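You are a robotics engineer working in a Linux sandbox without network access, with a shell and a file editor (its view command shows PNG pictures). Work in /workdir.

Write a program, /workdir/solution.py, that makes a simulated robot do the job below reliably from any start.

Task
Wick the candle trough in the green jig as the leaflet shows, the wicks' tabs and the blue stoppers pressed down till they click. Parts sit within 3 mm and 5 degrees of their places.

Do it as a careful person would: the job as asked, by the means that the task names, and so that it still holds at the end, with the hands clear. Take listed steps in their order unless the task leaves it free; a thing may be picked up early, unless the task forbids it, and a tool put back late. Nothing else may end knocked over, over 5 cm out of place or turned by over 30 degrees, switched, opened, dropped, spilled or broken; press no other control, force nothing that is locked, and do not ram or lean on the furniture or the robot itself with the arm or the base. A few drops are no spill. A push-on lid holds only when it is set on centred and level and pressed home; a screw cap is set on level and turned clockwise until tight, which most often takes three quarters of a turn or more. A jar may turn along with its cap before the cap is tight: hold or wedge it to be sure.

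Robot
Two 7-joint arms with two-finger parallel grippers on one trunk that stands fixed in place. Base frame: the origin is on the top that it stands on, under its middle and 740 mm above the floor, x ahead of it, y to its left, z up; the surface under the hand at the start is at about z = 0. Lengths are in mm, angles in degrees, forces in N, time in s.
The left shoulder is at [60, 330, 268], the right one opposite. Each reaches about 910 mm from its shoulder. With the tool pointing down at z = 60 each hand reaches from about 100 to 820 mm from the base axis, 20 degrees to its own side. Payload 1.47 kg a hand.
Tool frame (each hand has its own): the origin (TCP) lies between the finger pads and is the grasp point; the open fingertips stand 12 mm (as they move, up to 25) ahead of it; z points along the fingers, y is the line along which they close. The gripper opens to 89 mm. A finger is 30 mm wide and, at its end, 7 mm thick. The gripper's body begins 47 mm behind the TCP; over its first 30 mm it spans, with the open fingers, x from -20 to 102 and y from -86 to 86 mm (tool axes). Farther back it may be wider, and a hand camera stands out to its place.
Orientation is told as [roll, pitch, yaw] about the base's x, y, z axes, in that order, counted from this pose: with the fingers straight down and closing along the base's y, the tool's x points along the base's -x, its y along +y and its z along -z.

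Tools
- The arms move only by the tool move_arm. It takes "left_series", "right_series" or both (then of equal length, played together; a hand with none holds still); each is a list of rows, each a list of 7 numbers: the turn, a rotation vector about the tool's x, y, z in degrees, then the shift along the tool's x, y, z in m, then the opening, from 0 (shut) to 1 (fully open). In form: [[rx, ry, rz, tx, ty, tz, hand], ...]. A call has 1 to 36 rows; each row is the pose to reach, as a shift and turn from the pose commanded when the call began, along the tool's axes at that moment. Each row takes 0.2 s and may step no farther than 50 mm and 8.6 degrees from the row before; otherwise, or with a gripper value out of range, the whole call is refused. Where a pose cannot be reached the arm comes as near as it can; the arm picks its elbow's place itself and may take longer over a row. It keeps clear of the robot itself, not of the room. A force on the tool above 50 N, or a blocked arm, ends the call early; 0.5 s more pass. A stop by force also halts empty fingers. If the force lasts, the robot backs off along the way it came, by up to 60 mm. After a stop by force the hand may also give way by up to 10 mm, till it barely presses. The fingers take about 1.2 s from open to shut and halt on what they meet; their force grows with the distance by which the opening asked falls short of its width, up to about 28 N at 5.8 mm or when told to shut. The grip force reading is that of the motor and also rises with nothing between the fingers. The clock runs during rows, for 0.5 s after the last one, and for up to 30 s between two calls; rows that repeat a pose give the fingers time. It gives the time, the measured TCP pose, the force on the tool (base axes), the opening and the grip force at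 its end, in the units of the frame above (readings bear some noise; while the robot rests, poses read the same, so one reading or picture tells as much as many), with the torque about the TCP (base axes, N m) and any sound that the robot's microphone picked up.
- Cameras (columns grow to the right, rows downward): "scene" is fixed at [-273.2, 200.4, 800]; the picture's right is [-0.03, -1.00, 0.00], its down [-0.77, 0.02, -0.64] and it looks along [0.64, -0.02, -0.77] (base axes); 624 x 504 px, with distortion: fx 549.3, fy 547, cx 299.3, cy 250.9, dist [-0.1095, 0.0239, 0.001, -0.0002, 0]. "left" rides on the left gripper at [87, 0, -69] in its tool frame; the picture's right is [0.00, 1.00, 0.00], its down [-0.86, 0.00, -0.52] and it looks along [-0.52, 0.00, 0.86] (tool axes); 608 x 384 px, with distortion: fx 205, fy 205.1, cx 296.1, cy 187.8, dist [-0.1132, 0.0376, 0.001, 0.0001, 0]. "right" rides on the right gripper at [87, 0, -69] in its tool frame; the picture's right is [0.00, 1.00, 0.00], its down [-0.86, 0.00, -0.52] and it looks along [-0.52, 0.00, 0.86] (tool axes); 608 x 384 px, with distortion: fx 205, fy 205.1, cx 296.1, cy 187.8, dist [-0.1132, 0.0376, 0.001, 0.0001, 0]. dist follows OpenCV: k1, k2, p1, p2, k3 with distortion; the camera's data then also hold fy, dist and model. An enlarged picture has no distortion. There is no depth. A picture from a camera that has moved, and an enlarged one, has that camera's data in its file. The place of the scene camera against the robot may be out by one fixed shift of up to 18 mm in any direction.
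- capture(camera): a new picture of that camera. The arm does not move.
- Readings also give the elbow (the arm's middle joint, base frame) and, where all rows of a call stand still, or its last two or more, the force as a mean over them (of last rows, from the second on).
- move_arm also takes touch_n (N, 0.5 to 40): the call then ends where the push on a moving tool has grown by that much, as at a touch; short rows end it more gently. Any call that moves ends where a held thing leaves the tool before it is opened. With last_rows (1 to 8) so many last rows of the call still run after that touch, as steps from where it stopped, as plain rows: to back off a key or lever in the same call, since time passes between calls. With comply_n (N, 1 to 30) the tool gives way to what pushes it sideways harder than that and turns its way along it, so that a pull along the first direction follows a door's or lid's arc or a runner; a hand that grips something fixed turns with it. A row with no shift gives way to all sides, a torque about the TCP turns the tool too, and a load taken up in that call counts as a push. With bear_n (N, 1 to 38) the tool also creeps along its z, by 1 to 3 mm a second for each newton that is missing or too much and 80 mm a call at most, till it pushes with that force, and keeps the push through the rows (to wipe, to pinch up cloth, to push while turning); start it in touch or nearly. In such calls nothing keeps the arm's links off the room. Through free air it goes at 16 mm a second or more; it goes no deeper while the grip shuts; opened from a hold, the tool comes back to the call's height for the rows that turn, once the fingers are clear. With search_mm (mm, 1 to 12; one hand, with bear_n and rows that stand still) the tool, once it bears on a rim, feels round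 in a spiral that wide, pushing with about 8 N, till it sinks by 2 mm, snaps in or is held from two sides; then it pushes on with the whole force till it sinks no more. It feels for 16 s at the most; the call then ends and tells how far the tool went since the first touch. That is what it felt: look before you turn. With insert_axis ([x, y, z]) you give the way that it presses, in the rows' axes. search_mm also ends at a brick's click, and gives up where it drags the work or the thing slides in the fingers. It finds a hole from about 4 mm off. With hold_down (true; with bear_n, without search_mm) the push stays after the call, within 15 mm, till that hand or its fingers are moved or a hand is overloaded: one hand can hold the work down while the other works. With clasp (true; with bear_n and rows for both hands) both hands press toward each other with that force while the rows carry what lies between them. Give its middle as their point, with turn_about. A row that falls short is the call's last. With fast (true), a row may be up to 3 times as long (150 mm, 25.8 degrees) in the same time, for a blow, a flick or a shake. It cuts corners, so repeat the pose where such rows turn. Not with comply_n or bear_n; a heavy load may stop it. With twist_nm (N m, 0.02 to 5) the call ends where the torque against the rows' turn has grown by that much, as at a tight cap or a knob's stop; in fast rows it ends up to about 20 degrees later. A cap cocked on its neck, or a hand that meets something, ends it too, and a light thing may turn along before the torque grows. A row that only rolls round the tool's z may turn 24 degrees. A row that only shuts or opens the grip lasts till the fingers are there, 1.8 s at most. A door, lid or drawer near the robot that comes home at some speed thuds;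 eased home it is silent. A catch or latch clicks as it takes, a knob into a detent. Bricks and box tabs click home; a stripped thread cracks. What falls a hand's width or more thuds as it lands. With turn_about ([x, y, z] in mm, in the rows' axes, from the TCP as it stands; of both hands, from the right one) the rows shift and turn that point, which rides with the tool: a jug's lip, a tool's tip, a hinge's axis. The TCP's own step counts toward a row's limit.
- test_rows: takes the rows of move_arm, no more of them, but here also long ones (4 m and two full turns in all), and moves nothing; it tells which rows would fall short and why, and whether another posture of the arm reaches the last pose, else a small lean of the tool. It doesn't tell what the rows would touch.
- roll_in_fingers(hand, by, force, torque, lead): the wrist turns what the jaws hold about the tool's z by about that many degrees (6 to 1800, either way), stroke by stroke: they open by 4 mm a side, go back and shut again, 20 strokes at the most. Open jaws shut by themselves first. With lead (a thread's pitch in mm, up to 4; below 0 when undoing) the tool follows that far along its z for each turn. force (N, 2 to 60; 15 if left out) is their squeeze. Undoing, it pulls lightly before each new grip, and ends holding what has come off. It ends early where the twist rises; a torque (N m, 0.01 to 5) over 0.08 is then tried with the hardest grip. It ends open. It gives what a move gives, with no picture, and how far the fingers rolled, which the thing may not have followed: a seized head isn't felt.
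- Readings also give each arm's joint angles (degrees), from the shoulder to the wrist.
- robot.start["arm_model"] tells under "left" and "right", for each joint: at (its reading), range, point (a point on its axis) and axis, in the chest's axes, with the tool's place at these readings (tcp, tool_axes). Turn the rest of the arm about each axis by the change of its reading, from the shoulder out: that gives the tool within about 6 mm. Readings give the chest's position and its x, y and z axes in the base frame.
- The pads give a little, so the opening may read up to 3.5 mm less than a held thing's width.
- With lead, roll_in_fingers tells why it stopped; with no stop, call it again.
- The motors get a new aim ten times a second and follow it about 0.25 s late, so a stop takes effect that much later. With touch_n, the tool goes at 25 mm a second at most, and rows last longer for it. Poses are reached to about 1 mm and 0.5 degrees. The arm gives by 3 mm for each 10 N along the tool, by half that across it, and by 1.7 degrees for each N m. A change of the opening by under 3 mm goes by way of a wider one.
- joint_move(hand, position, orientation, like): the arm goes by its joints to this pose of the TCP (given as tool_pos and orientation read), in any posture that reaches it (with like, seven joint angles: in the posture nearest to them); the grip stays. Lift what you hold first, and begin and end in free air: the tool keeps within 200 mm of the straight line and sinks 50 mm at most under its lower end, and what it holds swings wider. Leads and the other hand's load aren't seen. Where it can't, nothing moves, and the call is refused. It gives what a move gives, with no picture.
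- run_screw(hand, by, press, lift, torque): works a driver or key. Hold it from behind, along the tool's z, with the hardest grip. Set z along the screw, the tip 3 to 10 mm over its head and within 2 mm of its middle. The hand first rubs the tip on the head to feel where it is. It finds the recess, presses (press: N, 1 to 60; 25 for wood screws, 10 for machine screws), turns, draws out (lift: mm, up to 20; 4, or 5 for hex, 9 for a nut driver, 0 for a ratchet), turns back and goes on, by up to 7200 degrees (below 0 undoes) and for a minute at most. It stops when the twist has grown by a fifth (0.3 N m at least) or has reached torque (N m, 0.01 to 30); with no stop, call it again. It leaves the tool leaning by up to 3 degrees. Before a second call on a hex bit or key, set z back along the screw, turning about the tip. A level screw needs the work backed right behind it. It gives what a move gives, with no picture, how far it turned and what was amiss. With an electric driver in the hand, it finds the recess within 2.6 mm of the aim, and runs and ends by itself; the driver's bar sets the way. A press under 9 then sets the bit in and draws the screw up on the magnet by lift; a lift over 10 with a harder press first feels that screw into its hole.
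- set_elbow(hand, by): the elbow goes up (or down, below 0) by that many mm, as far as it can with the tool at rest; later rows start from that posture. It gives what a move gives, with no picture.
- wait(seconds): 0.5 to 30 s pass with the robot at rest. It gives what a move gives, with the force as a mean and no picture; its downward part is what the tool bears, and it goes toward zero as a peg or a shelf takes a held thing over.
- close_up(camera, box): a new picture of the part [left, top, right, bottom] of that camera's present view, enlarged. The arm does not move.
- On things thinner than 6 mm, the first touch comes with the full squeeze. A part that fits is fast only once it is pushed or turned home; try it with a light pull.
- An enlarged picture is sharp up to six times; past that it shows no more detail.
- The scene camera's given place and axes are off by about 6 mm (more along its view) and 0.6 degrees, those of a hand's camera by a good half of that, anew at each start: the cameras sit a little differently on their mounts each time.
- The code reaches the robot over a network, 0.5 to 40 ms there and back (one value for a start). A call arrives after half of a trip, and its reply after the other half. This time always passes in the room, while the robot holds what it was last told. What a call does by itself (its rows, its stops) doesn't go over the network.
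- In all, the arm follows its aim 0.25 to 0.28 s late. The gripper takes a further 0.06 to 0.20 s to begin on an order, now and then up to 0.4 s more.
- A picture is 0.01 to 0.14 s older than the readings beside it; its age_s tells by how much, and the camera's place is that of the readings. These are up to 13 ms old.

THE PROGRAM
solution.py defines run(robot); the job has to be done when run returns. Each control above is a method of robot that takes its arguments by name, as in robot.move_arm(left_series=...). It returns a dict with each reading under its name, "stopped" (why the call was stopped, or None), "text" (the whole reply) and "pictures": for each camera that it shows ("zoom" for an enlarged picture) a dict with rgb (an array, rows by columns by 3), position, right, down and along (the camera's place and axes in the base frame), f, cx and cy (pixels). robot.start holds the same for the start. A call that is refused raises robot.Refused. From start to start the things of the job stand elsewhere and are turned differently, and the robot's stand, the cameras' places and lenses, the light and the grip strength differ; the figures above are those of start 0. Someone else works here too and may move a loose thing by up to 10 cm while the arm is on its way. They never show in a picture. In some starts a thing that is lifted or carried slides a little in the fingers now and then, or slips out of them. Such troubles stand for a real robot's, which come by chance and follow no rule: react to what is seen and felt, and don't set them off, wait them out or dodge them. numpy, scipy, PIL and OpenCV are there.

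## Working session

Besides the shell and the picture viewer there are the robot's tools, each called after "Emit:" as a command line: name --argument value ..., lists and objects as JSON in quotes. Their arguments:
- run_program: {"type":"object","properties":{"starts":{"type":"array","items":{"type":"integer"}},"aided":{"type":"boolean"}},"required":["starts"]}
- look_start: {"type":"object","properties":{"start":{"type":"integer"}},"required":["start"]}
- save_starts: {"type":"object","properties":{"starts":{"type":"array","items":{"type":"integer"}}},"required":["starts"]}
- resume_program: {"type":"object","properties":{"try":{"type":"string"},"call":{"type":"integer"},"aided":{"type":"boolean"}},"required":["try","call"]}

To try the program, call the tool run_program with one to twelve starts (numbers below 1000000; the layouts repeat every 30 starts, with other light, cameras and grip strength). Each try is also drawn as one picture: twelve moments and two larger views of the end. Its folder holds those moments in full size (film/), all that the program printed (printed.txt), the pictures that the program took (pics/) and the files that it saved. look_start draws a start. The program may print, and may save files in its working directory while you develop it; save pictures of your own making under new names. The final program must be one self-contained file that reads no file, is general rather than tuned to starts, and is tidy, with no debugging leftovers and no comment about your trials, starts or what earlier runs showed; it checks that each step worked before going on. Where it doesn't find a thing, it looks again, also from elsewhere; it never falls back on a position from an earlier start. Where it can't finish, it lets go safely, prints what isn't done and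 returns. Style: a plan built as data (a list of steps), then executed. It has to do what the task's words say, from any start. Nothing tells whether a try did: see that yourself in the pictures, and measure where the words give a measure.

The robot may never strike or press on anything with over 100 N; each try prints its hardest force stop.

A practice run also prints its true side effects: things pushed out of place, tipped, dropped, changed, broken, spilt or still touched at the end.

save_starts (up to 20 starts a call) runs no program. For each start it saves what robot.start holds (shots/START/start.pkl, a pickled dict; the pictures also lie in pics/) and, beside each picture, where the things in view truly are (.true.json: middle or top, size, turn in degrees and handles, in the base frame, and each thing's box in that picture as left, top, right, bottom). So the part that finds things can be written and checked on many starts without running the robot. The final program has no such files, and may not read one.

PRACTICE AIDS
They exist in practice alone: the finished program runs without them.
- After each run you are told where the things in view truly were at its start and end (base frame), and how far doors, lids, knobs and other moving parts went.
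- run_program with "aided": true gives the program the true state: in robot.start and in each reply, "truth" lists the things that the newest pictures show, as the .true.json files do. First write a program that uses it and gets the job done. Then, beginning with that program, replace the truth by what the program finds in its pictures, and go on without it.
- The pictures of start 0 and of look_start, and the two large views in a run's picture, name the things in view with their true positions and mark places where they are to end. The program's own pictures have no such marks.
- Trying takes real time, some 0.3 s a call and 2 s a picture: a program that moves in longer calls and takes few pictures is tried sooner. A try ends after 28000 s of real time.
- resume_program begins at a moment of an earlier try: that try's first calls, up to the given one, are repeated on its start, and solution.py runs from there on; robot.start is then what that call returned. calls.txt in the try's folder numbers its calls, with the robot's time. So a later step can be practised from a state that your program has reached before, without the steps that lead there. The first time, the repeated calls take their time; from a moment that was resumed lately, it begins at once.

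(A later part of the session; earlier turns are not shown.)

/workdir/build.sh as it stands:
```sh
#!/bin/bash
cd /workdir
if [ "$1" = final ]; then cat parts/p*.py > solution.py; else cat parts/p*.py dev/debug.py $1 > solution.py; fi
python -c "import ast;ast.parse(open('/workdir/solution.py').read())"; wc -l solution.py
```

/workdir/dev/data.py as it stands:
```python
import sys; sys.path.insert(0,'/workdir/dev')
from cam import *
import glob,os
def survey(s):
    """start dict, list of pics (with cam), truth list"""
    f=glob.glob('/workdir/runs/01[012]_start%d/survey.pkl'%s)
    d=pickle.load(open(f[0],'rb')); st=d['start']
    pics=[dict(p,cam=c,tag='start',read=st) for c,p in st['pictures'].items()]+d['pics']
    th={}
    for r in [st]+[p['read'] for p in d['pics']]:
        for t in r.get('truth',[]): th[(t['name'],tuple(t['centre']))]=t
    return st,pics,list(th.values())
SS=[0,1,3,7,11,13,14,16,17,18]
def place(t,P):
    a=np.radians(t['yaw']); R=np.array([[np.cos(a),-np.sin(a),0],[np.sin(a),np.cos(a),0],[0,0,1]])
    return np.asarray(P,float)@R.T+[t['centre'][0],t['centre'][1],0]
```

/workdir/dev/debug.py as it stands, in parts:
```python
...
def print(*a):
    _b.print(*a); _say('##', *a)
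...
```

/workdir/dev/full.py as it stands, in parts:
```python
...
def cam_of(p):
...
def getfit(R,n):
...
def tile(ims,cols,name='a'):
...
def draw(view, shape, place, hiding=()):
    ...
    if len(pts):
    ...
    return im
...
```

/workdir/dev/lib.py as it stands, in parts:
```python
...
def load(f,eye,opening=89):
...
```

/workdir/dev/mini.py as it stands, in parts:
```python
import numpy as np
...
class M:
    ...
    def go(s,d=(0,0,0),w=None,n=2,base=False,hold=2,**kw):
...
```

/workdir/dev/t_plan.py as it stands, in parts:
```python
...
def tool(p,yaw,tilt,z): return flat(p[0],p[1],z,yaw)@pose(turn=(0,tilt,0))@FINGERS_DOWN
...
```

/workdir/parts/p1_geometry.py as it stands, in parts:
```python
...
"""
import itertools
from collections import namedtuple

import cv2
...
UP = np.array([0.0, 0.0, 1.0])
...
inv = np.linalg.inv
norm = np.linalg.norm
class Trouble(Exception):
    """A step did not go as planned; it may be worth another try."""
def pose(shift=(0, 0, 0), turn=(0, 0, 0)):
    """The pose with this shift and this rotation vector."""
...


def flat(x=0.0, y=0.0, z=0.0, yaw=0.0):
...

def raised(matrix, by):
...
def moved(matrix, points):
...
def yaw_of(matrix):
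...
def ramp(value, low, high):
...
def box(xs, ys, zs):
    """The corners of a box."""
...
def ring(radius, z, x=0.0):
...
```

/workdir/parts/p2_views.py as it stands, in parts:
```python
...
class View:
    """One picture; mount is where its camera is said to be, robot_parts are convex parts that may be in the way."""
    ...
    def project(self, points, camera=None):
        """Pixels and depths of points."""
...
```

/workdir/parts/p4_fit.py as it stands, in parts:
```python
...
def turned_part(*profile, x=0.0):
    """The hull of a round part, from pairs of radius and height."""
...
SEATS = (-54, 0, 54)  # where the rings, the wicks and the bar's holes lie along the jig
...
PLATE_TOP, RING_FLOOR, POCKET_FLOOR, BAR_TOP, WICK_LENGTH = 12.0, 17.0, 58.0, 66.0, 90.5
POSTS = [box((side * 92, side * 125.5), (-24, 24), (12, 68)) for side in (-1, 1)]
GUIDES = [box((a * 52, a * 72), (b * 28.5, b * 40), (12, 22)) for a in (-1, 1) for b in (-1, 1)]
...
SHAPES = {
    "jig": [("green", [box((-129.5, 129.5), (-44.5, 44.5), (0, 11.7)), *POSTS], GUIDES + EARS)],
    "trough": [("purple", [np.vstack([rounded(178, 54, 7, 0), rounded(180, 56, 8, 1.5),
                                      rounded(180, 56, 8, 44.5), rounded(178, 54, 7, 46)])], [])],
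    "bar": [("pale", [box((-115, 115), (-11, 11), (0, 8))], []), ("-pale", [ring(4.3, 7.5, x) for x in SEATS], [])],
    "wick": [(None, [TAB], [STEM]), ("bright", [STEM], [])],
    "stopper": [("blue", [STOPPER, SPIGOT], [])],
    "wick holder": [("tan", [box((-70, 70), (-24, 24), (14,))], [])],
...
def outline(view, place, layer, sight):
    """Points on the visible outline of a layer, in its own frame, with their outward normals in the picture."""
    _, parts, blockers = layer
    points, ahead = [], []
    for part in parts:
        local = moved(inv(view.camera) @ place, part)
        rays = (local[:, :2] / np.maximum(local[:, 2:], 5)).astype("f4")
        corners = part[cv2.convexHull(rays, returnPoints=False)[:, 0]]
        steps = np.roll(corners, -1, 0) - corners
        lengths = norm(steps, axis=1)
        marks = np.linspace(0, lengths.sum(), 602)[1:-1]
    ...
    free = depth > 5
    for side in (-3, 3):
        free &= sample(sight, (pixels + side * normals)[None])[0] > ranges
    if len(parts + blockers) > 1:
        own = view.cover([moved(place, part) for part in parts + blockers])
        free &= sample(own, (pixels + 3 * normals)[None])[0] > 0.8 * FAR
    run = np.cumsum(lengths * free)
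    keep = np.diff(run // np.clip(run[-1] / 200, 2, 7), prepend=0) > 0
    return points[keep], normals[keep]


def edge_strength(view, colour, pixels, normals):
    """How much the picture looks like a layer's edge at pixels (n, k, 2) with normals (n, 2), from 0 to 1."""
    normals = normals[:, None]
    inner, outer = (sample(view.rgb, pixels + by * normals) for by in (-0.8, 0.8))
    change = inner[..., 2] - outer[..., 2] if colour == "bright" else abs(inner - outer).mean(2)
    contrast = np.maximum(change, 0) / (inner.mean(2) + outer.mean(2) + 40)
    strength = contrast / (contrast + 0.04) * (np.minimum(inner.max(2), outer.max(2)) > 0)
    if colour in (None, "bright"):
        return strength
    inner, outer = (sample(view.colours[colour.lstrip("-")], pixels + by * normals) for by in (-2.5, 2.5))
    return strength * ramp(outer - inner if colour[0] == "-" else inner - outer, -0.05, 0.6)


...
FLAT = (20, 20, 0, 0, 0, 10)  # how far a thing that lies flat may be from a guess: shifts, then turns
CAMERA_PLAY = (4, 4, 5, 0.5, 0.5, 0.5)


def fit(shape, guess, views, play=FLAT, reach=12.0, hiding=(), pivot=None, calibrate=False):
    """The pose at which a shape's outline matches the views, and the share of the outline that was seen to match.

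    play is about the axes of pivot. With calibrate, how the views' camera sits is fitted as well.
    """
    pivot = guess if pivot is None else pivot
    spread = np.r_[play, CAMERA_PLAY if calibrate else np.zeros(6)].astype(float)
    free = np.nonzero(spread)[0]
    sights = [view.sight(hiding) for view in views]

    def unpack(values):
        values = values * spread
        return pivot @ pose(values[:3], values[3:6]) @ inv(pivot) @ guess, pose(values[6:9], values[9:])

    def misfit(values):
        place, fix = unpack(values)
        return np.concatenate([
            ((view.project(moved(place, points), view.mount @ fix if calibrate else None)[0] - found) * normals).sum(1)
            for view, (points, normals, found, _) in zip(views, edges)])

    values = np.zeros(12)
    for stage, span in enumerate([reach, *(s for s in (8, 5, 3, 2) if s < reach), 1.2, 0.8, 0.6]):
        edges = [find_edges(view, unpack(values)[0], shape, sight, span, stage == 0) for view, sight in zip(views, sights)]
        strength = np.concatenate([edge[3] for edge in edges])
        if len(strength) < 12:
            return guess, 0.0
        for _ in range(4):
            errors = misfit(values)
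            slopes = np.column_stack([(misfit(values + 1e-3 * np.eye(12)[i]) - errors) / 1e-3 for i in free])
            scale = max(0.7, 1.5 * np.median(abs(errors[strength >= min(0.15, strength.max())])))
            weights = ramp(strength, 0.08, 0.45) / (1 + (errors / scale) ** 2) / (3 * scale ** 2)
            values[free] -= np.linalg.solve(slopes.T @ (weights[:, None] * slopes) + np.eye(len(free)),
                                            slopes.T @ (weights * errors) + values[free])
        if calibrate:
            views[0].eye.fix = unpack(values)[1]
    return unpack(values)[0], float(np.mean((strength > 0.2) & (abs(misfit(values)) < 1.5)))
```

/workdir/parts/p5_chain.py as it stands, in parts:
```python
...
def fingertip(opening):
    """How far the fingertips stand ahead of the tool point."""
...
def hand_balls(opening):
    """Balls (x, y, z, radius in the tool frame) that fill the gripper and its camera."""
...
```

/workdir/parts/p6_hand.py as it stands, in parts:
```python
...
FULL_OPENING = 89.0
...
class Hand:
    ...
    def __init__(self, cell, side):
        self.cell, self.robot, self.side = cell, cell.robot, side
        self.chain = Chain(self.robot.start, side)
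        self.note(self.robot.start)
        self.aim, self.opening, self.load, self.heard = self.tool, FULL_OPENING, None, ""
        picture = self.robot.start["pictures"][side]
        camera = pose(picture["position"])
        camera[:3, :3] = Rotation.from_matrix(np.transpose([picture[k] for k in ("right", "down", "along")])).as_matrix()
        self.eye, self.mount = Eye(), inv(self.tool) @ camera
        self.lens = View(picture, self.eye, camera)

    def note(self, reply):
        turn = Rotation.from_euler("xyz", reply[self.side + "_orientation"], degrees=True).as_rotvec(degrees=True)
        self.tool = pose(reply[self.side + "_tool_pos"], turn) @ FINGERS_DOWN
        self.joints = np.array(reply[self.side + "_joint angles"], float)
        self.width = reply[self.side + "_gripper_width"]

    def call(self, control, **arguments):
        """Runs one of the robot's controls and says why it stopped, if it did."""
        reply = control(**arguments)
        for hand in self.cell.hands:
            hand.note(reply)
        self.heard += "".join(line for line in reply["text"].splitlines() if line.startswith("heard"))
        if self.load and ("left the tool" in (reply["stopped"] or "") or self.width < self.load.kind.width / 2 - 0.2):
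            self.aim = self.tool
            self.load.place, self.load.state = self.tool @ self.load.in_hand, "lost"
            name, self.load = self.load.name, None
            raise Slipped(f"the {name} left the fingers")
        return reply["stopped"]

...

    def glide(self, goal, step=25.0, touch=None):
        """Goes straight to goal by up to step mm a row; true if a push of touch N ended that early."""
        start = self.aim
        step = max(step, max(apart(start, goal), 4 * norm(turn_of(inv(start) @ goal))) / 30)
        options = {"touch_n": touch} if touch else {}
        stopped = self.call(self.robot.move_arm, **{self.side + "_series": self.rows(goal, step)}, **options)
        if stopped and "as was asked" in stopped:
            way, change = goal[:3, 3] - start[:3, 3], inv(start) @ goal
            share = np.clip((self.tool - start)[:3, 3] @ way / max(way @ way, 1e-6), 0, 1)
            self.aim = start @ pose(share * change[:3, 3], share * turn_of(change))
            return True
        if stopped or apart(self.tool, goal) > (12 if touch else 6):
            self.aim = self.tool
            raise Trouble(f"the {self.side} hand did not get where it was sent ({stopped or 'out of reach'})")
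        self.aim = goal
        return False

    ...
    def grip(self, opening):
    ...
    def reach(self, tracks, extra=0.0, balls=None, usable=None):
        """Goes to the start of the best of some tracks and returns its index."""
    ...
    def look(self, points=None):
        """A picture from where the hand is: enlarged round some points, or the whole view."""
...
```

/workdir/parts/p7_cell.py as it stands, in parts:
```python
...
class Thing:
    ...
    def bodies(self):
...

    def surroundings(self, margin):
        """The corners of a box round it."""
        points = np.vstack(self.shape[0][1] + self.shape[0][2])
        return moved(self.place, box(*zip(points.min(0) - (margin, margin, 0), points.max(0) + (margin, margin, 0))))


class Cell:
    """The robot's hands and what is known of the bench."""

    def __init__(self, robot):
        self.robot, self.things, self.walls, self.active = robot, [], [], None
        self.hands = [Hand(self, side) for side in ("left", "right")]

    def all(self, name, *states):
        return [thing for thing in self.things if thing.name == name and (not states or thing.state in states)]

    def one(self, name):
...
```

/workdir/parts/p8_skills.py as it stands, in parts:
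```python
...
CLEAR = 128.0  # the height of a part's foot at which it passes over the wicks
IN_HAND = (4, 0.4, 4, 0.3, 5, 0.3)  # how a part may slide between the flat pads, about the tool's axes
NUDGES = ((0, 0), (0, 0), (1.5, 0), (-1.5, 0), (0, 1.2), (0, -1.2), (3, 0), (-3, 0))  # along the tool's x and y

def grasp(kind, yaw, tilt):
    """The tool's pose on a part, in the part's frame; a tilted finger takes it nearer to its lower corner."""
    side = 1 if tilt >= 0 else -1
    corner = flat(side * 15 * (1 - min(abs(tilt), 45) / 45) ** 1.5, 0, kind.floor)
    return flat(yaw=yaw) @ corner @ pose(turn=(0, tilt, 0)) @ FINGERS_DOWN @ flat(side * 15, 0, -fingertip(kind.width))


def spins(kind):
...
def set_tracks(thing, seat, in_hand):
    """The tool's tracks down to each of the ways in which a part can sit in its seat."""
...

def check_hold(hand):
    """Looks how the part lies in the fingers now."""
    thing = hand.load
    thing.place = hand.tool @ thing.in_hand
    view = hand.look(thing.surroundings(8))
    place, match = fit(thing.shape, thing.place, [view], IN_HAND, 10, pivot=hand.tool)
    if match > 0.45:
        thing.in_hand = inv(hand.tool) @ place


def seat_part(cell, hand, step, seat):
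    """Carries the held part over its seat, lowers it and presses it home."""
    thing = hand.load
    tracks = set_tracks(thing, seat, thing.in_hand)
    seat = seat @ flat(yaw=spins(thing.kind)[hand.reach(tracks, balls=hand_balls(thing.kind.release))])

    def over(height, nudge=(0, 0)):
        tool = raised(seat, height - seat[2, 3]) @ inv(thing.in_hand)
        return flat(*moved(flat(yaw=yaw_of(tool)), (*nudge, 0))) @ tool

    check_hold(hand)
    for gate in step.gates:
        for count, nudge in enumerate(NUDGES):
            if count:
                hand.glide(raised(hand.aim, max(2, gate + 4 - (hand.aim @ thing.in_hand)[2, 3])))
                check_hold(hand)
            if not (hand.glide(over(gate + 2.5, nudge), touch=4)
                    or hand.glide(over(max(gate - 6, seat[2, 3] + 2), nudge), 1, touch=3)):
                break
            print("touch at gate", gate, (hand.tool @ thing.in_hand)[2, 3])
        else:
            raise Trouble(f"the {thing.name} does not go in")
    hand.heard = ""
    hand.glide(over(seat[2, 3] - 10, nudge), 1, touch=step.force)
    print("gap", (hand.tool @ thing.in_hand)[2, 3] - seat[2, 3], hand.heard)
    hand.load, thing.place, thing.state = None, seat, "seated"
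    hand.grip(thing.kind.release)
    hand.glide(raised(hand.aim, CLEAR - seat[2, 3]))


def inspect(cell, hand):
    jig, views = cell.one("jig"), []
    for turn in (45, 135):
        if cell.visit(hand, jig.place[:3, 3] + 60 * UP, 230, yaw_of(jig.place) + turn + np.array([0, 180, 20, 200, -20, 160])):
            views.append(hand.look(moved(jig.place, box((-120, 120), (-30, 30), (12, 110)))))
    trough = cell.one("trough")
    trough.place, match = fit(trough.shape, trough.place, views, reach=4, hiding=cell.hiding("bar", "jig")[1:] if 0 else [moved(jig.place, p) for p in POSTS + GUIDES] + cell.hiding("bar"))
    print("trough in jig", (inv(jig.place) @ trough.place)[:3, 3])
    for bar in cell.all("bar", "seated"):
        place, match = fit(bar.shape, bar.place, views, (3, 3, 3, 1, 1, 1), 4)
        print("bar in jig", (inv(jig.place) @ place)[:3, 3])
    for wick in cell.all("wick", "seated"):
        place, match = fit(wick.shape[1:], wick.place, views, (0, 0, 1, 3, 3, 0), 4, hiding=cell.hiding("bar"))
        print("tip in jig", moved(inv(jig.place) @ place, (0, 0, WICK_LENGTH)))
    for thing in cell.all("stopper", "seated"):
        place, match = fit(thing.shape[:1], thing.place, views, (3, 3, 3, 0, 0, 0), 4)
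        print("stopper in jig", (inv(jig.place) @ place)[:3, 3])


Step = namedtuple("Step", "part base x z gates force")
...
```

```bash
cd /workdir && cat > /tmp/a.py <<'E'
exec(open('/workdir/dev/full.py').read())
R='runs/014_start5'; ims=[]
for n in (48,49,56,57,58,65):
    d=getfit(R,n); v=d['V'][0]; im=draw(v,d['shape'],d['place']); c=v.project(moved(d['place'],(0,0,5)))[0].astype(int); h=int(v.focal[0]*0.17)
    im=np.pad(im,((h,h),(h,h),(0,0)))[c[1]:c[1]+2*h,c[0]:c[0]+2*h]; ims.append(cv2.resize(im,(440,440),interpolation=cv2.INTER_CUBIC)); print(v.focal)
tile(ims,3)
E
python /tmp/a.py
```

```text
[205.  205.1]
[902.4 902.4]
[465.2 465.2]
[882.1 882.1]
[881. 881.]
[1051.8 1051.8]
```

View /workdir/v/a.png

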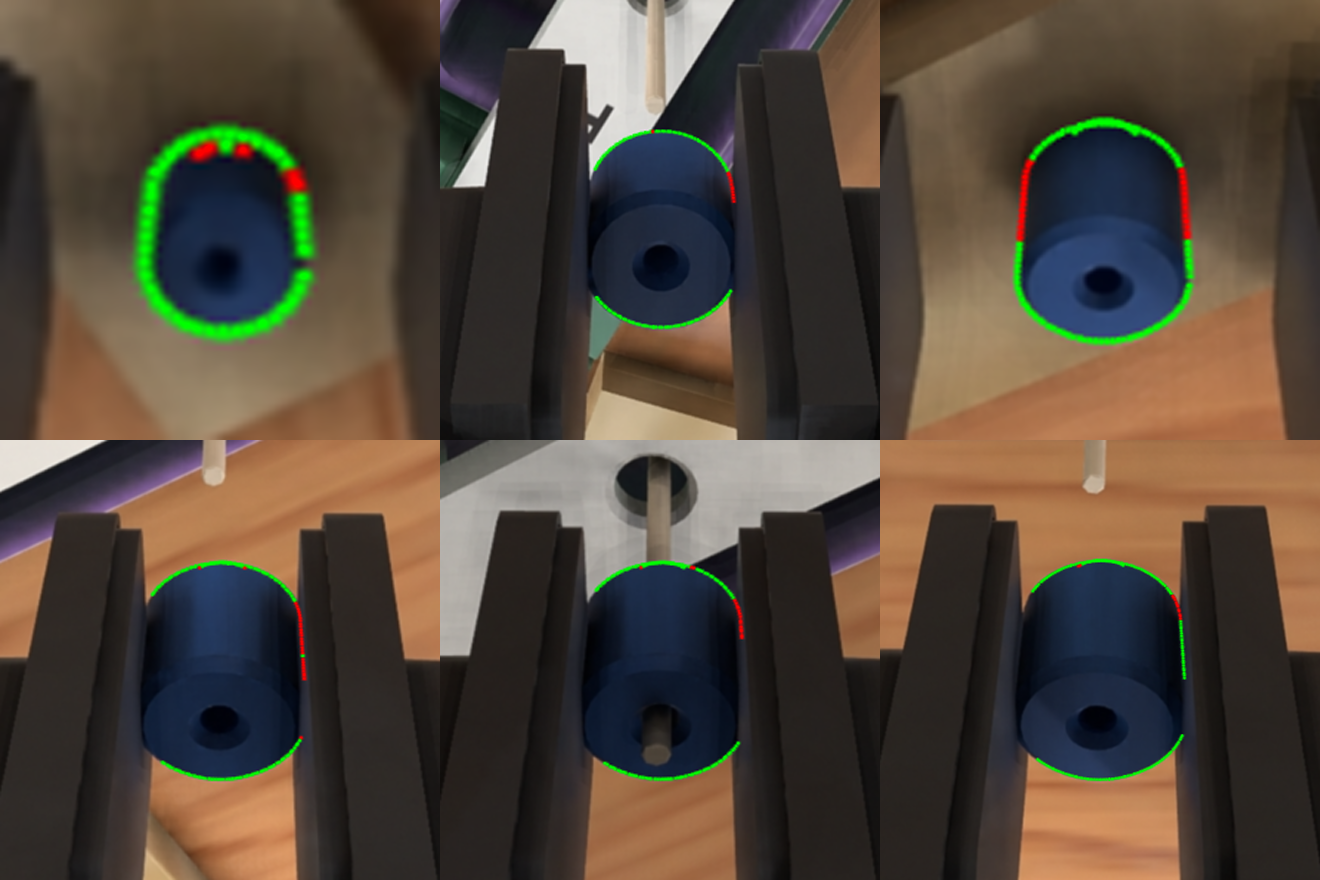

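```bash
cd /workdir && cat dev/mini.py > solution.py; cat >> solution.py <<'E'
def run(robot):
    m=M(robot,'left')
    import builtins
    m.go((0,0,-18),n=3)
    for name,d,n in(('zero',(0,0,0),1),('0.02',(0,0,-0.02),1),('0.3',(0,0,-0.3),1),('1',(0,0,1),2)):
        P=[]
        for k in range(8):
            rows=[[0,0,0,*[float(x)*min(1,(j+1)/n)/1000 for x in d],16/89] for j in range(n+1)]
            r=robot.move_arm(left_series=rows); P.append(r['left_tool_pos'])
        P=np.array(P); print(name,'x',np.round(P[:,0]-P[:,0].mean(),1),'y',np.round(P[:,1]-P[:,1].mean(),1),'z',np.round(np.diff(P[:,2]),1))
    m.go((0,0,-5),n=3); m.go((0,5.2,0),n=5)
    for k in range(22):
        r=m.go((0,0.15,0),n=1,hold=5)
        if 'pop' in r['text']: break
    m.go((0,-8,0),n=6); m.go((0,0,-60),n=3)
E
```

```text
(no output)
```

Emit:
resume_program --try "runs/014_start5" --call 110 --aided true

```text
start 5: the program ran to its end; ended at 229 s after 59 calls; force stops 0; side effects: none; picture: runs/016_start5/film.png
truly, at the start (base frame, mm): candle trough middle [606.0, 388.0, 23.0], turned -150.0 degrees; centring bar middle [354.0, 448.0, 16.0], turned -136.0 degrees; trough wick middle [255.0, 25.0, 51.0], turned -124.0 degrees; wick stopper middle [148.0, 216.0, 18.0], turned -112.0 degrees; trough wick middle [231.0, -12.0, 51.0], turned -124.0 degrees; wick stopper middle [130.0, 175.0, 18.0], turned -112.0 degrees; trough wick middle [206.0, -50.0, 51.0], turned -124.0 degrees; wick stopper middle [112.0, 134.0, 18.0], turned -112.0 degrees; leaflet middle [610.0, 29.0, 133.0], turned -132.0 degrees; bar rest middle [345.0, 458.0, 6.0], turned -136.0 degrees; wick holder middle [231.0, -12.0, 7.0], turned -124.0 degrees; stopper holder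 middle [130.0, 175.0, 7.0], turned -114.0 degrees
truly, at the end (base frame, mm): candle trough middle [327.0, 202.0, 35.0], turned -135.0 degrees; centring bar middle [354.0, 448.0, 16.0], turned -136.0 degrees; trough wick middle [255.0, 26.0, 51.0], turned -124.0 degrees; wick stopper middle [148.0, 216.0, 18.0], turned -112.0 degrees; trough wick middle [327.0, 202.0, 62.0], turned -75.0 degrees; wick stopper middle [130.0, 175.0, 18.0], turned -112.0 degrees; trough wick middle [288.0, 163.0, 62.0], turned -105.0 degrees; wick stopper middle [112.0, 134.0, 18.0], turned -112.0 degrees; stopper holder middle [130.0, 175.0, 7.0], turned -114.0 degrees; wick holder middle [230.0, -12.0, 7.0], turned -124.0 degrees; bar rest middle [345.0, 458.0, 6.0], turned -136.0 degrees; leaflet middle [610.0, 29.0, 133.0], turned -132.0 degrees
[325.3, 201.3, 125.0] F [0.4, 0.6, 0.2] w 15.9  []
zero x [0. 0. 0. 0. 0. 0. 0. 0.] y [0. 0. 0. 0. 0. 0. 0. 0.] z [0. 0. 0. 0. 0. 0. 0.]
0.02 x [0. 0. 0. 0. 0. 0. 0. 0.] y [0. 0. 0. 0. 0. 0. 0. 0.] z [0. 0. 0. 0. 0. 0. 0.]
0.3 x [-0.2  0.   0.   0.   0.   0.   0.  -0.1] y [ 0.1  0.   0.   0.   0.  -0.1 -0.1 -0.2] z [ 1.   0.   0.   0.   1.3 -0.1  0.7]
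1 x [-0.   0.1 -0.   0.1 -0.   0.1 -0.  -0. ] y [ 0.1 -0.   0.1  0.1  0.1 -0.1 -0.1 -0.1] z [-1.  -1.1 -1.  -1.1 -0.9 -1.1 -1. ]
[325.1, 201.0, 124.2] F [-0.1, -0.2, 0.3] w 15.9  []
[326.8, 196.3, 125.0] F [-0.6, -0.5, -0.4] w 15.9  []
[326.8, 196.3, 125.0] F [0.5, 0.2, -0.2] w 15.9  []
[326.8, 196.3, 125.0] F [-0.7, 0.0, 0.7] w 15.9  []
[326.8, 196.3, 125.0] F [0.8, -1.5, -0.8] w 15.9  []
[326.8, 196.3, 125.0] F [0.6, -1.0, -0.1] w 15.9  []
[327.3, 195.4, 124.8] F [-0.4, 0.4, -0.6] w 15.9  []
[327.3, 195.4, 124.8] F [0.6, 0.3, 0.2] w 15.9  []
[327.3, 195.4, 124.8] F [0.2, -0.4, -0.2] w 15.9  []
[327.3, 195.4, 124.8] F [0.4, -0.3, 0.2] w 15.9  []
[327.3, 195.4, 124.8] F [0.2, -0.2, 0.5] w 15.9  []
[327.3, 195.4, 124.8] F [-0.1, -0.4, 0.1] w 15.9  []
[327.3, 195.4, 124.8] F [-0.4, 0.1, 0.6] w 15.9  []
[327.3, 195.4, 124.8] F [0.4, 0.2, 0.2] w 15.9  []
[327.3, 195.4, 124.8] F [0.3, 0.3, -0.4] w 15.9  []
[327.5, 194.7, 124.8] F [0.9, 1.7, 0.1] w 16.6  []
[327.5, 194.7, 124.8] F [-0.2, 1.1, 0.8] w 16.6  []
[327.5, 194.7, 124.8] F [0.3, 2.2, 0.5] w 16.6  []
[327.5, 194.7, 124.8] F [0.3, 1.2, 0.2] w 16.6  []
[327.5, 194.7, 124.8] F [0.4, 0.8, 0.2] w 16.6  []
[327.5, 194.7, 124.8] F [0.5, 1.7, 1.4] w 16.6  []
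[327.5, 194.7, 124.8] F [0.4, 1.9, 0.8] w 16.6  []
[327.5, 194.7, 124.8] F [0.6, 1.4, -0.9] w 16.6  []
[327.6, 194.7, 124.8] F [-0.2, 0.8, -0.4] w 16.6  []
[325.1, 201.5, 124.2] F [-0.1, 0.1, 1.4] w 16.1  []
[324.3, 202.2, 185.1] F [-0.7, -0.4, -1.3] w 16.1  []
```

```bash
cd /workdir && cat dev/mini.py > solution.py; cat >> solution.py <<'E'
import pickle
def run(robot):
    m=M(robot,'left'); rng=np.random.default_rng(1); np.set_printoptions(precision=1,suppress=True,linewidth=150)
    r=m.go((0,0,-45),n=5); p0=np.array(r['left_tool_pos']); cum=np.zeros(3); pics=[]
    for name,dz,n in(('2/1',2,1),('4/1',4,1),('2.4/2',2.4,2),('1.2/1',1.2,1),('3/6',3,6)):
        E=[]
        for k in range(10):
            tgt=np.r_[rng.uniform(-.5,.5,2),cum[2]+dz*(1 if k>=5 else -1)]; d=tgt-cum; cum=tgt
            rows=[[0,0,0,*[float(x)*min(1,(j+1)/n)/1000 for x in d],16/89] for j in range(n+1)]
            r=robot.move_arm(left_series=rows); E.append(m.R.T@(np.array(r['left_tool_pos'])-p0)-cum)
            if name=='2.4/2':
                robot.wait(seconds=0.5); pics.append((r['left_tool_pos'],r['left_orientation'],cum,robot.close_up(camera='left',box=[245,180,346,244])['pictures']['zoom']))
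        print(name); print(np.array(E).T)
    pickle.dump(pics,open('z.pkl','wb'))
E
```

```text
(no output)
```

Emit:
resume_program --try "runs/014_start5" --call 110

```text
start 5: the program ran to its end; ended at 222 s after 71 calls; force stops 0; side effects: none; picture: runs/017_start5/film.png
truly, at the start (base frame, mm): candle trough middle [606.0, 388.0, 23.0], turned -150.0 degrees; centring bar middle [354.0, 448.0, 16.0], turned -136.0 degrees; trough wick middle [255.0, 25.0, 51.0], turned -124.0 degrees; wick stopper middle [148.0, 216.0, 18.0], turned -112.0 degrees; trough wick middle [231.0, -12.0, 51.0], turned -124.0 degrees; wick stopper middle [130.0, 175.0, 18.0], turned -112.0 degrees; trough wick middle [206.0, -50.0, 51.0], turned -124.0 degrees; wick stopper middle [112.0, 134.0, 18.0], turned -112.0 degrees; leaflet middle [610.0, 29.0, 133.0], turned -132.0 degrees; bar rest middle [345.0, 458.0, 6.0], turned -136.0 degrees; wick holder middle [231.0, -12.0, 7.0], turned -124.0 degrees; stopper holder middle [130.0, 175.0, 7.0], turned -114.0 degrees
truly, at the end (base frame, mm): candle trough middle [327.0, 202.0, 35.0], turned -135.0 degrees; centring bar middle [354.0, 448.0, 16.0], turned -136.0 degrees; trough wick middle [255.0, 26.0, 51.0], turned -124.0 degrees; wick stopper middle [148.0, 216.0, 18.0], turned -112.0 degrees; trough wick middle [327.0, 202.0, 62.0], turned -75.0 degrees; wick stopper middle [130.0, 175.0, 18.0], turned -112.0 degrees; trough wick middle [288.0, 163.0, 62.0], turned -105.0 degrees; wick stopper middle [112.0, 134.0, 18.0], turned -112.0 degrees; stopper holder middle [130.0, 175.0, 7.0], turned -114.0 degrees; wick holder middle [230.0, -12.0, 7.0], turned -124.0 degrees;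 bar rest middle [345.0, 458.0, 6.0], turned -136.0 degrees; leaflet middle [610.0, 29.0, 133.0], turned -132.0 degrees
[325.4, 200.8, 152.6] F [0.4, 0.6, 0.2] w 15.9  []
2/1
[[ 0.1 -0.4  0.2 -0.3  0.1 -0.3  0.2  0.  -0.8 -1.1]
 [-0.  -0.1  0.3  0.1  0.8  0.2 -0.   0.1  0.3  0.5]
 [ 1.1 -0.   0.9  0.2  0.2  0.6  0.6  0.5  0.7  0.8]]
4/1
[[-1.1 -0.7 -0.1 -0.3  0.   0.7 -0.5 -0.3 -0.3 -0.3]
 [ 0.6 -0.2 -0.2  0.1  0.4 -0.4 -0.6 -0.4 -0.1 -0.8]
 [ 0.2  0.2  0.4  0.5  0.8  0.5  0.7  0.3  1.4  1.1]]
2.4/2
[[-0.1 -0.1 -0.4 -0.3 -0.1 -0.4 -0.8 -0.6 -0.1 -0.1]
 [-0.3  0.2 -0.2  0.2 -0.1  0.   0.3  0.2  0.1 -0.5]
 [ 0.6  1.1  1.   0.5  0.9  0.8  0.9  0.7  0.5  0.4]]
1.2/1
[[-0.5 -0.9 -0.7  0.  -0.6  0.  -0.7 -0.2  0.2 -0.1]
 [ 0.2  0.7  0.2 -0.2 -0.7 -0.2 -0.  -0.4  0.2  0.2]
 [ 0.6  0.7  0.9  0.9  1.2  0.1  0.1  0.2  0.1  0.1]]
3/6
[[-0.1 -0.3  0.1 -0.1  0.2 -0.3  0.  -0.1 -0.4 -0.6]
 [ 0.5  0.4  0.4  0.2 -0.1 -0.1 -0.  -0.6  0.4  0.3]
 [ 0.5  0.2  1.1  0.9  0.6  1.  -0.1  0.2  0.2  1. ]]
```

```bash
cd /workdir && cat > /tmp/a.py <<'E'
exec(open('/workdir/dev/full.py').read())
P=pickle.load(open('runs/017_start5/z.pkl','rb')); ims=[]
for pos,ori,cum,p in P:
    g=p['rgb'].astype(float).mean(2); ims.append(p['rgb'][:,200:410,::-1])
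    R=Rotation.from_euler('xyz',ori,degrees=True).as_matrix()@np.diag([-1,1,-1])
    v=View(p,Eye(),cam_of(p))
    place,q=fit(SHAPES['wick'][1:],flat(326.2,202.2,17),[v],(3,3,0,0,0,0),4)
    loc=R.T@(place[:3,3]+(0,0,90.5)-cam_of(p)[:3,3])
    print(np.array(ori),'tip (from camera data)',place[:2,3],'q%.2f'%q,'| tip in tool + commanded',(loc+cum)[:2])
tile(ims[:5],5)
E
python /tmp/a.py
```

```text
[  -0.3    0.7 -165.4] tip (from camera data) [327.89 201.9 ] q1.00 | tip in tool + commanded [-83.59   0.3 ]
[  -0.3    0.7 -165.4] tip (from camera data) [328.13 201.85] q1.00 | tip in tool + commanded [-83.37  -0.06]
[  -0.3    0.7 -165.4] tip (from camera data) [327.68 201.89] q1.00 | tip in tool + commanded [-83.22   0.25]
[  -0.3    0.7 -165.4] tip (from camera data) [327.8  202.09] q1.00 | tip in tool + commanded [-83.41  -0.07]
[  -0.3    0.7 -165.4] tip (from camera data) [327.82 201.81] q1.00 | tip in tool + commanded [-83.63   0.24]
[  -0.4    0.7 -165.4] tip (from camera data) [327.65 202.05] q1.00 | tip in tool + commanded [-83.39   0.19]
[  -0.4    0.7 -165.4] tip (from camera data) [327.68 201.86] q1.00 | tip in tool + commanded [-83.02  -0.13]
[  -0.4    0.7 -165.4] tip (from camera data) [327.8  202.06] q1.00 | tip in tool + commanded [-83.18  -0.08]
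[  -0.3    0.7 -165.4] tip (from camera data) [327.74 202.01] q1.00 | tip in tool + commanded [-83.56   0.04]
[  -0.4    0.7 -165.4] tip (from camera data) [327.63 201.96] q1.00 | tip in tool + commanded [-83.84   0.63]
```

View /workdir/v/a.png

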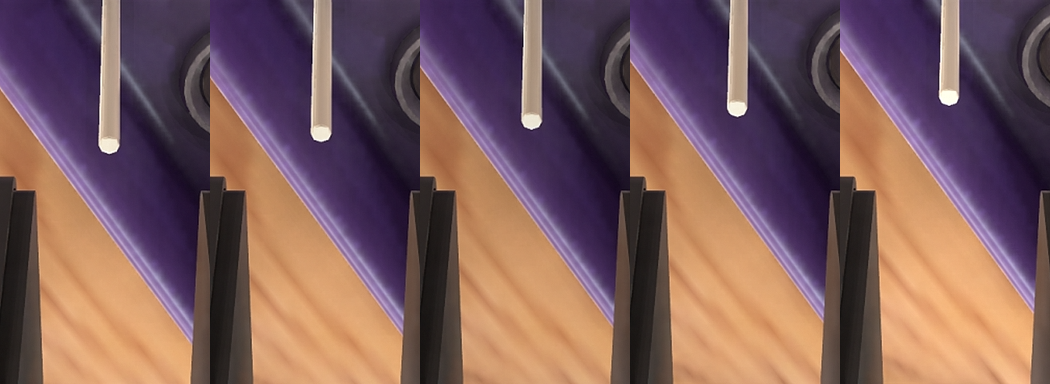

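```bash
cd /workdir && cat > /tmp/a.py <<'E'
import numpy as np,re
np.set_printoptions(precision=2,suppress=True,linewidth=150)
t=open('runs/017_start5/printed.txt').read()
blocks=re.findall(r'\[\[(.*?)\]\]',t,re.S); rng=np.random.default_rng(1)
for b in blocks:
    E=np.array([[float(x) for x in r.split()] for r in b.replace('[','').split(']')]).T
    T=np.array([rng.uniform(-.5,.5,2) for k in range(10)]); A=E[:,:2]+T
    print('target sd',T.std(0),'err sd',E.std(0),'actual sd',A.std(0),'slope',[round(np.polyfit(T[:,i],A[:,i],1)[0],2) for i in(0,1)])
    print('  T',T[:,0],T[:,1]); print('  A',A[:,0],A[:,1])
E
python /tmp/a.py
```

```text
target sd [0.23 0.28] err sd [0.42 0.26 0.33] actual sd [0.54 0.13] slope [np.float64(1.57), np.float64(0.18)]
  T [ 0.01 -0.36 -0.19  0.33  0.05  0.25 -0.17 -0.2  -0.37 -0.3 ] [ 0.45  0.45 -0.08 -0.09 -0.47  0.04  0.29 -0.05 -0.1  -0.24]
  A [ 0.11 -0.76  0.01  0.03  0.15 -0.05  0.03 -0.2  -1.17 -1.4 ] [0.45 0.35 0.22 0.01 0.33 0.24 0.29 0.05 0.2  0.26]
target sd [0.25 0.34] err sd [0.44 0.41 0.38] actual sd [0.47 0.56] slope [np.float64(0.66), np.float64(1.14)]
  T [ 0.25 -0.01  0.46  0.04 -0.34  0.02  0.12  0.11 -0.46 -0.04] [-0.22  0.48  0.22 -0.22  0.47 -0.38  0.28  0.42  0.03 -0.44]
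  A [-0.85 -0.71  0.36 -0.26 -0.34  0.72 -0.38 -0.19 -0.76 -0.34] [ 0.38  0.28  0.02 -0.12  0.87 -0.78 -0.32  0.02 -0.07 -1.24]
target sd [0.27 0.26] err sd [0.24 0.25 0.22] actual sd [0.44 0.34] slope [np.float64(1.43), np.float64(0.9)]
  T [ 0.14  0.09  0.34  0.01 -0.35  0.18 -0.31 -0.31  0.36  0.38] [ 0.35 -0.24  0.01  0.25  0.32  0.29  0.3  -0.42  0.36 -0.03]
  A [ 0.04 -0.01 -0.06 -0.29 -0.45 -0.22 -1.11 -0.91  0.26  0.28] [ 0.05 -0.04 -0.19  0.45  0.22  0.29  0.6  -0.22  0.46 -0.53]
target sd [0.26 0.33] err sd [0.36 0.37 0.4 ] actual sd [0.34 0.5 ] slope [np.float64(0.41), np.float64(1.01)]
  T [-0.23  0.15  0.34 -0.28  0.31 -0.35  0.39  0.09  0.17  0.33] [-0.49  0.22 -0.22  0.14  0.46 -0.02 -0.08 -0.48  0.42  0.39]
  A [-0.73 -0.75 -0.36 -0.28 -0.29 -0.35 -0.31 -0.11  0.37  0.23] [-0.29  0.92 -0.02 -0.06 -0.24 -0.22 -0.08 -0.88  0.62  0.59]
target sd [0.24 0.22] err sd [0.23 0.32 0.4 ] actual sd [0.37 0.4 ] slope [np.float64(1.21), np.float64(1.04)]
  T [ 0.16  0.27  0.33  0.33 -0.12  0.19 -0.1  -0.24 -0.39 -0.12] [-0.25 -0.29 -0.44 -0.34 -0.18 -0.32 -0.49 -0.08  0.13  0.23]
  A [ 0.06 -0.03  0.43  0.23  0.08 -0.11 -0.1  -0.34 -0.79 -0.72] [ 0.25  0.11 -0.04 -0.14 -0.28 -0.42 -0.49 -0.68  0.53  0.53]
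```

```bash
cd /workdir && cat dev/mini.py > solution.py; cat >> solution.py <<'E'
def run(robot):
    m=M(robot,'left'); rng=np.random.default_rng(2); np.set_printoptions(precision=1,suppress=True,linewidth=150)
    r=m.go((0,0,-70),n=5); p0=np.array(r['left_tool_pos']); cum=np.zeros(3)
    def mv(d,n,**kw):
        nonlocal cum
        cum=cum+d; rows=[[0,0,0,*[float(x)*min(1,(j+1)/n)/1000 for x in d],16/89] for j in range(n+1)]
        r=robot.move_arm(left_series=rows,**kw); return m.R.T@(np.array(r['left_tool_pos'])-p0)-cum
    for dz,n,kw in((1,2,{}),(1,2,{}),(1,2,{}),(1,2,{'touch_n':2}),(2,4,{}),(2,8,{}),(2,2,{}),(2,1,{})):
        t=rng.uniform(-.7,.7,2); E=[mv(np.r_[t-cum[:2],-cum[2]],3)]
        for k in range(8): E.append(mv(np.array([0,0,dz]),n,**kw))
        E=np.array(E).T; print(dz,n,kw,t,'x',E[0],'y',E[1],'z',E[2])
E
```

```text
(no output)
```

Emit:
resume_program --try "runs/014_start5" --call 110

```text
start 5: the program ran to its end; ended at 247 s after 73 calls; force stops 0; side effects: none; picture: runs/018_start5/film.png
truly, at the start (base frame, mm): candle trough middle [606.0, 388.0, 23.0], turned -150.0 degrees; centring bar middle [354.0, 448.0, 16.0], turned -136.0 degrees; trough wick middle [255.0, 25.0, 51.0], turned -124.0 degrees; wick stopper middle [148.0, 216.0, 18.0], turned -112.0 degrees; trough wick middle [231.0, -12.0, 51.0], turned -124.0 degrees; wick stopper middle [130.0, 175.0, 18.0], turned -112.0 degrees; trough wick middle [206.0, -50.0, 51.0], turned -124.0 degrees; wick stopper middle [112.0, 134.0, 18.0], turned -112.0 degrees; leaflet middle [610.0, 29.0, 133.0], turned -132.0 degrees; bar rest middle [345.0, 458.0, 6.0], turned -136.0 degrees; wick holder middle [231.0, -12.0, 7.0], turned -124.0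 degrees; stopper holder middle [130.0, 175.0, 7.0], turned -114.0 degrees
truly, at the end (base frame, mm): candle trough middle [327.0, 202.0, 35.0], turned -135.0 degrees; centring bar middle [354.0, 448.0, 16.0], turned -136.0 degrees; trough wick middle [255.0, 26.0, 51.0], turned -124.0 degrees; wick stopper middle [148.0, 216.0, 18.0], turned -112.0 degrees; trough wick middle [327.0, 202.0, 62.0], turned -75.0 degrees; wick stopper middle [130.0, 175.0, 18.0], turned -112.0 degrees; trough wick middle [288.0, 163.0, 62.0], turned -105.0 degrees; wick stopper middle [112.0, 134.0, 18.0], turned -112.0 degrees; stopper holder middle [130.0, 175.0, 7.0], turned -114.0 degrees; wick holder middle [230.0, -12.0, 7.0], turned -124.0 degrees; bar rest middle [345.0, 458.0, 6.0], turned -136.0 degrees; leaflet middle [610.0, 29.0, 133.0], turned -132.0 degrees
[325.0, 200.0, 177.7] F [0.4, 0.6, 0.2] w 15.9  []
1 2 {} [-0.3 -0.3] x [0.3 0.4 0.3 0.2 0.2 0.1 0.1 0.1 0.1] y [-0.3 -0.4 -0.3 -0.5 -0.7 -0.6 -0.4 -0.7 -0.6] z [0.2 0.1 0.3 0.4 0.2 0.4 0.4 0.4 0.5]
1 2 {} [ 0.4 -0.6] x [ 0.1  0.   0.   0.2 -0.  -0.   0.1  0.   0. ] y [-0.4 -0.4 -0.6 -0.7 -0.5 -0.5 -0.5 -0.4 -0.4] z [ 0.7 -0.1  1.2  1.1  1.2  0.1  0.2  0.3  0.3]
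1 2 {} [0.1 0.3] x [0.6 0.4 0.4 0.3 0.3 0.3 0.4 0.5 0.2] y [-0.2 -0.5 -0.4 -0.4 -0.5 -0.5 -0.5 -0.5 -0.6] z [0.9 1.1 1.1 1.1 1.  0.  1.2 0.1 0.2]
1 2 {'touch_n': 2} [-0.4 -0.6] x [ 0.2  0.1  0.2  0.1  0.3 -0.   0.   0.   0.2] y [-0.6 -0.7 -0.6 -0.5 -0.3 -0.6 -0.5 -0.5 -0.6] z [1.1 1.2 0.  0.1 0.7 0.4 0.4 0.4 0.5]
2 4 {} [-0.3  0.2] x [ 0.3 -0.3 -0.1 -0.2 -0.2  0.6  0.7  0.6  0.3] y [-0.2 -0.5 -0.4 -0.5 -0.6 -0.7 -0.7 -0.6 -0.5] z [0.6 1.3 0.2 0.3 0.5 0.8 1.  0.3 0.5]
2 8 {} [ 0.1 -0.5] x [0.5 0.1 0.3 0.4 0.2 0.4 0.2 0.1 0.2] y [-0.8 -0.8 -1.   0.  -0.7 -0.7 -0.7 -0.7 -0.8] z [ 1.3 -0.2  0.1  0.3  0.3  0.7  0.9  0.9  1. ]
2 2 {} [-0.1  0.2] x [ 0.3  0.4  0.3  0.4 -0.3 -0.1  0.4  0.  -0. ] y [-0.7 -0.5 -0.5 -0.7 -0.8 -0.7 -0.6 -0.5 -0.5] z [0.4 1.  0.8 0.1 0.3 0.6 0.9 1.1 1.4]
2 1 {} [-0.1  0.2] x [ 0.3  0.5  0.2  0.  -0.   0.1 -0.   0.   0.2] y [-0.3 -0.5 -0.4 -0.6 -0.4 -0.6 -0.9 -0.6 -0.4] z [0.5 0.8 0.9 1.2 0.1 0.7 1.  1.1 0.2]
```

```bash
cd /workdir && cat > dev/ed.py <<'E'
def sub(f,a,b):
    f='/workdir/'+f; s=open(f).read(); assert s.count(a)==1,(f,a,s.count(a)); open(f,'w').write(s.replace(a,b))
def between(f,a,b,new):
    f='/workdir/'+f; s=open(f).read(); i=s.index(a); j=s.index(b,i) if b else len(s); open(f,'w').write(s[:i]+new+s[j:])
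E
python - <<'E'
exec(open('/workdir/dev/ed.py').read())
f='parts/p4_fit.py'
sub(f,'''    return points[keep], normals[keep]
''','''    return points[keep], normals[keep] * (-1 if colour and colour[0] == "-" else 1)
''')
sub(f,'_, parts, blockers = layer','colour, parts, blockers = layer')
sub(f,'ramp(outer - inner if colour[0] == "-" else inner - outer, -0.05, 0.6)','ramp(inner - outer, -0.05, 0.6)')
sub(f,'''    "stopper": [("blue"''','''    "tip": [(None, [turned_part((1.25, -9), (1.25, 0))], [turned_part((1.25, -30), (1.25, -8))]),
            ("bright", [ring(1.25, 0)], [])],
    "stopper": [("blue"''')
sub(f,'''CAMERA_PLAY = (4, 4, 5, 0.5, 0.5, 0.5)
''','''CAMERA_PLAY = (4, 4, 5, 0.5, 0.5, 0.5)
BLOOM = 0.15  # how much larger or smaller than it is a thing may look
''')
sub(f,'np.zeros(6)].astype(float)','np.zeros(6), BLOOM]')
sub(f,'pose(values[6:9], values[9:])','pose(values[6:9], values[9:12])')
between(f,'        return np.concatenate([\n','    for stage, span','''        errors = []
        for view, (points, normals, found, _) in zip(views, edges):
            pixels, depth = view.project(moved(place, points), view.mount @ fix if calibrate else None)
            errors.append(((pixels - found) * normals).sum(1) + values[12] * BLOOM * view.focal[0] / depth)
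        return np.concatenate(errors)

    values = np.zeros(13)
''')
sub(f,'np.eye(12)[i]','np.eye(13)[i]')
f='parts/p6_hand.py'
sub(f,'self.tool, FULL_OPENING, None, ""','self.tool, FULL_OPENING, None, []')
sub(f,'''        self.heard += "".join(line for line in reply["text"].splitlines() if line.startswith("heard"))
''','''        self.heard += re.findall("snap|pop", "".join(re.findall("^heard.*", reply["text"], re.MULTILINE)))
''')
sub('parts/p1_geometry.py','import itertools\n','import itertools\nimport re\n')
f='parts/p8_skills.py'
between(f,'IN_HAND =','\n\ndef grasp','''STEADY = (0.3, 0.7, 0.3, 0.2, 0.3, 0.2)  # how well a part's pose in the fingers is known, about the tool's axes
SLIDING = (4, 0.7, 4, 0.3, 5, 0.3)  # and how it may slide between the flat pads
NUDGES = ((0, 0), (0, 0), (1.2, 0), (-1.2, 0), (0, 1), (0, -1))  # along the tool's x and y
''')
between(f,'def check_hold','def inspect','''def check_hold(hand):
    """Looks how the part lies in the fingers now; returns the picture."""
    thing = hand.load
    thing.place = hand.tool @ thing.in_hand
    view = hand.look(np.vstack([thing.surroundings(6), thing.place[:3, 3] - 30 * UP]))
    steady, kept = fit(thing.shape, thing.place, [view], STEADY, 2, pivot=hand.tool)
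    slid, match = fit(thing.shape, thing.place, [view], SLIDING, 10, pivot=hand.tool)
    if max(kept, match) > 0.45:
        far = norm(moved(slid, thing.corners(0)) - moved(steady, thing.corners(0)), axis=1).max() > 2.5
        thing.place = slid if match > kept + (-0.05 if far else 0.1) else steady
        if thing.place is slid: print("SLID")
        thing.in_hand = inv(hand.tool) @ thing.place
    return view


def aim_at(hand, seat):
    """The tool's pose that puts the held part into its seat; a stopper is lined up with the tip of its wick."""
    thing, view = hand.load, check_hold(hand)
    if thing.name == "stopper":
        tip, match = fit(SHAPES["tip"], raised(seat, WICK_TOP - BAR_TOP), [view], (2, 2, 0, 0, 0, 0), 2.5, thing.bodies())
        seat = raised(tip, BAR_TOP - WICK_TOP) if match > 0.45 else seat
    return seat @ inv(thing.in_hand)


def feel_through(hand, goal, gates):
    """Sinks towards goal, slowly at these heights over it; returns goal less the arm's sag, or None if blocked."""
    for gate in gates:
        sags, aim = [], goal
        for height in (6.5, 5, 3.5, 2):
            if hand.glide(raised(aim, gate + height), 1 if sags else 25, touch=3):
                return None
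            sags.append((hand.tool - hand.aim)[:2, 3])
            aim = flat(*-np.mean(sags, 0)) @ goal
        if hand.glide(raised(aim, max(gate - 9, 3)), 1, touch=2.5):
            return None
    return aim


def press(hand, goal, force):
    """Pushes towards goal and past it, bit by bit, till it snaps or takes that force; true if it snapped."""
    start, felt = hand.aim[2, 3] - goal[2, 3], hand.force[2]
    for height in np.arange(start - 1.5, -12, -1.5):
        if hand.heard[-1:] == ["snap"] or hand.force[2] - felt > force:
            break
        hand.glide(raised(goal, height), 1, give=True)
    return hand.heard[-1:] == ["snap"]


def let_go(hand):
    thing, hand.load = hand.load, None
    thing.place, thing.state = hand.tool @ thing.in_hand, "seated"
    hand.grip(thing.kind.release)


def set_down(hand, goal):
    """Sets the held part down till it bears."""
    hand.glide(raised(goal, -6), 1, touch=6)
    print("gap", hand.tool[2, 3] - goal[2, 3])
    if hand.tool[2, 3] - goal[2, 3] > 2:
        raise Trouble(f"the {hand.load.name} does not go down")
    let_go(hand)


def snap_in(hand, goal):
    """Presses the held wick's tab into its ring."""
    if not press(hand, goal, 10):
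        raise Trouble("the wick's tab did not click")
    let_go(hand)


def push_home(hand, goal):
    """Lets the stopper slide down its wick, then presses on it with a finger on each side of the wick."""
    middle = (goal @ hand.load.in_hand)[:3, 3]
    let_go(hand)
    hand.glide(raised(hand.aim, 4))
    hand.grip(7)
    goal = goal.copy()
    goal[:3, 3] = middle + 13 * UP - fingertip(7) * goal[:3, 2]
    hand.glide(raised(goal, 8), touch=4)
    if not press(hand, goal, 25):
        raise Trouble("the stopper did not click")
    hand.glide(raised(hand.aim, 6), 2)
    hand.grip(20)


def seat_part(cell, hand, step, seat):
    """Carries the held part over its seat, lowers it and presses it home."""
    thing = hand.load
    tracks = set_tracks(thing, seat, thing.in_hand)
    seat = seat @ flat(yaw=spins(thing.kind)[hand.reach(tracks, balls=hand_balls(thing.kind.release))])
    hover, hand.heard = hand.aim, []
    for nudge in NUDGES:
        goal = aim_at(hand, seat)
        goal = flat(*moved(flat(yaw=yaw_of(goal)), (*nudge, 0))) @ goal
        aim = feel_through(hand, goal, [gate - seat[2, 3] for gate in step.gates])
        if aim is not None or hand.heard[-1:] == ["snap"]:
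            break
        print("blocked at", (hand.tool @ thing.in_hand)[2, 3])
        hand.glide(raised(hand.aim, hover[2, 3] - hand.aim[2, 3]))
    else:
        raise Trouble(f"the {thing.name} does not go in")
    step.finish(hand, goal if aim is None else aim)
    print(hand.heard)
    thing.place = seat
    hand.glide(raised(hand.aim, hover[2, 3] - hand.aim[2, 3]))


''')
between(f,'Step = ','\n\ndef run','''Step = namedtuple("Step", "part base x z gates finish")
PLAN = [
    Step("trough", "jig", 0, PLATE_TOP, (68, 22), set_down),
    *(Step("wick", "trough", x, RING_FLOOR - PLATE_TOP, (21.5,), snap_in) for x in SEATS),
    Step("bar", "jig", 0, POCKET_FLOOR, (108, 68), set_down),
    *(Step("stopper", "trough", x, BAR_TOP - PLATE_TOP, (112.5,), push_home) for x in SEATS),
]
''')
between(f,'    for wick in cell.all("wick", "seated"):','    for thing in cell.all("stopper"','''    for wick in cell.all("wick", "seated"):
        place, match = fit(SHAPES["tip"], raised(wick.place, WICK_LENGTH), views, (2, 2, 2, 0, 0, 0), 2.5)
        print("tip in jig", (inv(jig.place) @ place)[:3, 3])
''')
sub('parts/p4_fit.py','''POSTS = [''','''WICK_TOP = RING_FLOOR + WICK_LENGTH
POSTS = [''')
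between('parts/p7_cell.py','    def surroundings','\n\nclass Cell','''    def corners(self, margin):
        """The corners of a box round it, in its own frame."""
        points = np.vstack(self.shape[0][1] + self.shape[0][2])
        return box(*zip(points.min(0) - (margin, margin, 0), points.max(0) + (margin, margin, 0)))

    def surroundings(self, margin):
        return moved(self.place, self.corners(margin))
''')
f='parts/p6_hand.py'
sub(f,'''        self.width = reply[self.side + "_gripper_width"]
''','''        self.width, self.force = reply[self.side + "_gripper_width"], np.array(reply[self.side + "_force"])
''')
sub(f,'def glide(self, goal, step=25.0, touch=None):','def glide(self, goal, step=25.0, touch=None, give=False):')
sub(f,'(12 if touch else 6)','(12 if touch or give else 6)')
E
./build.sh
```

```text
1306 solution.py
```

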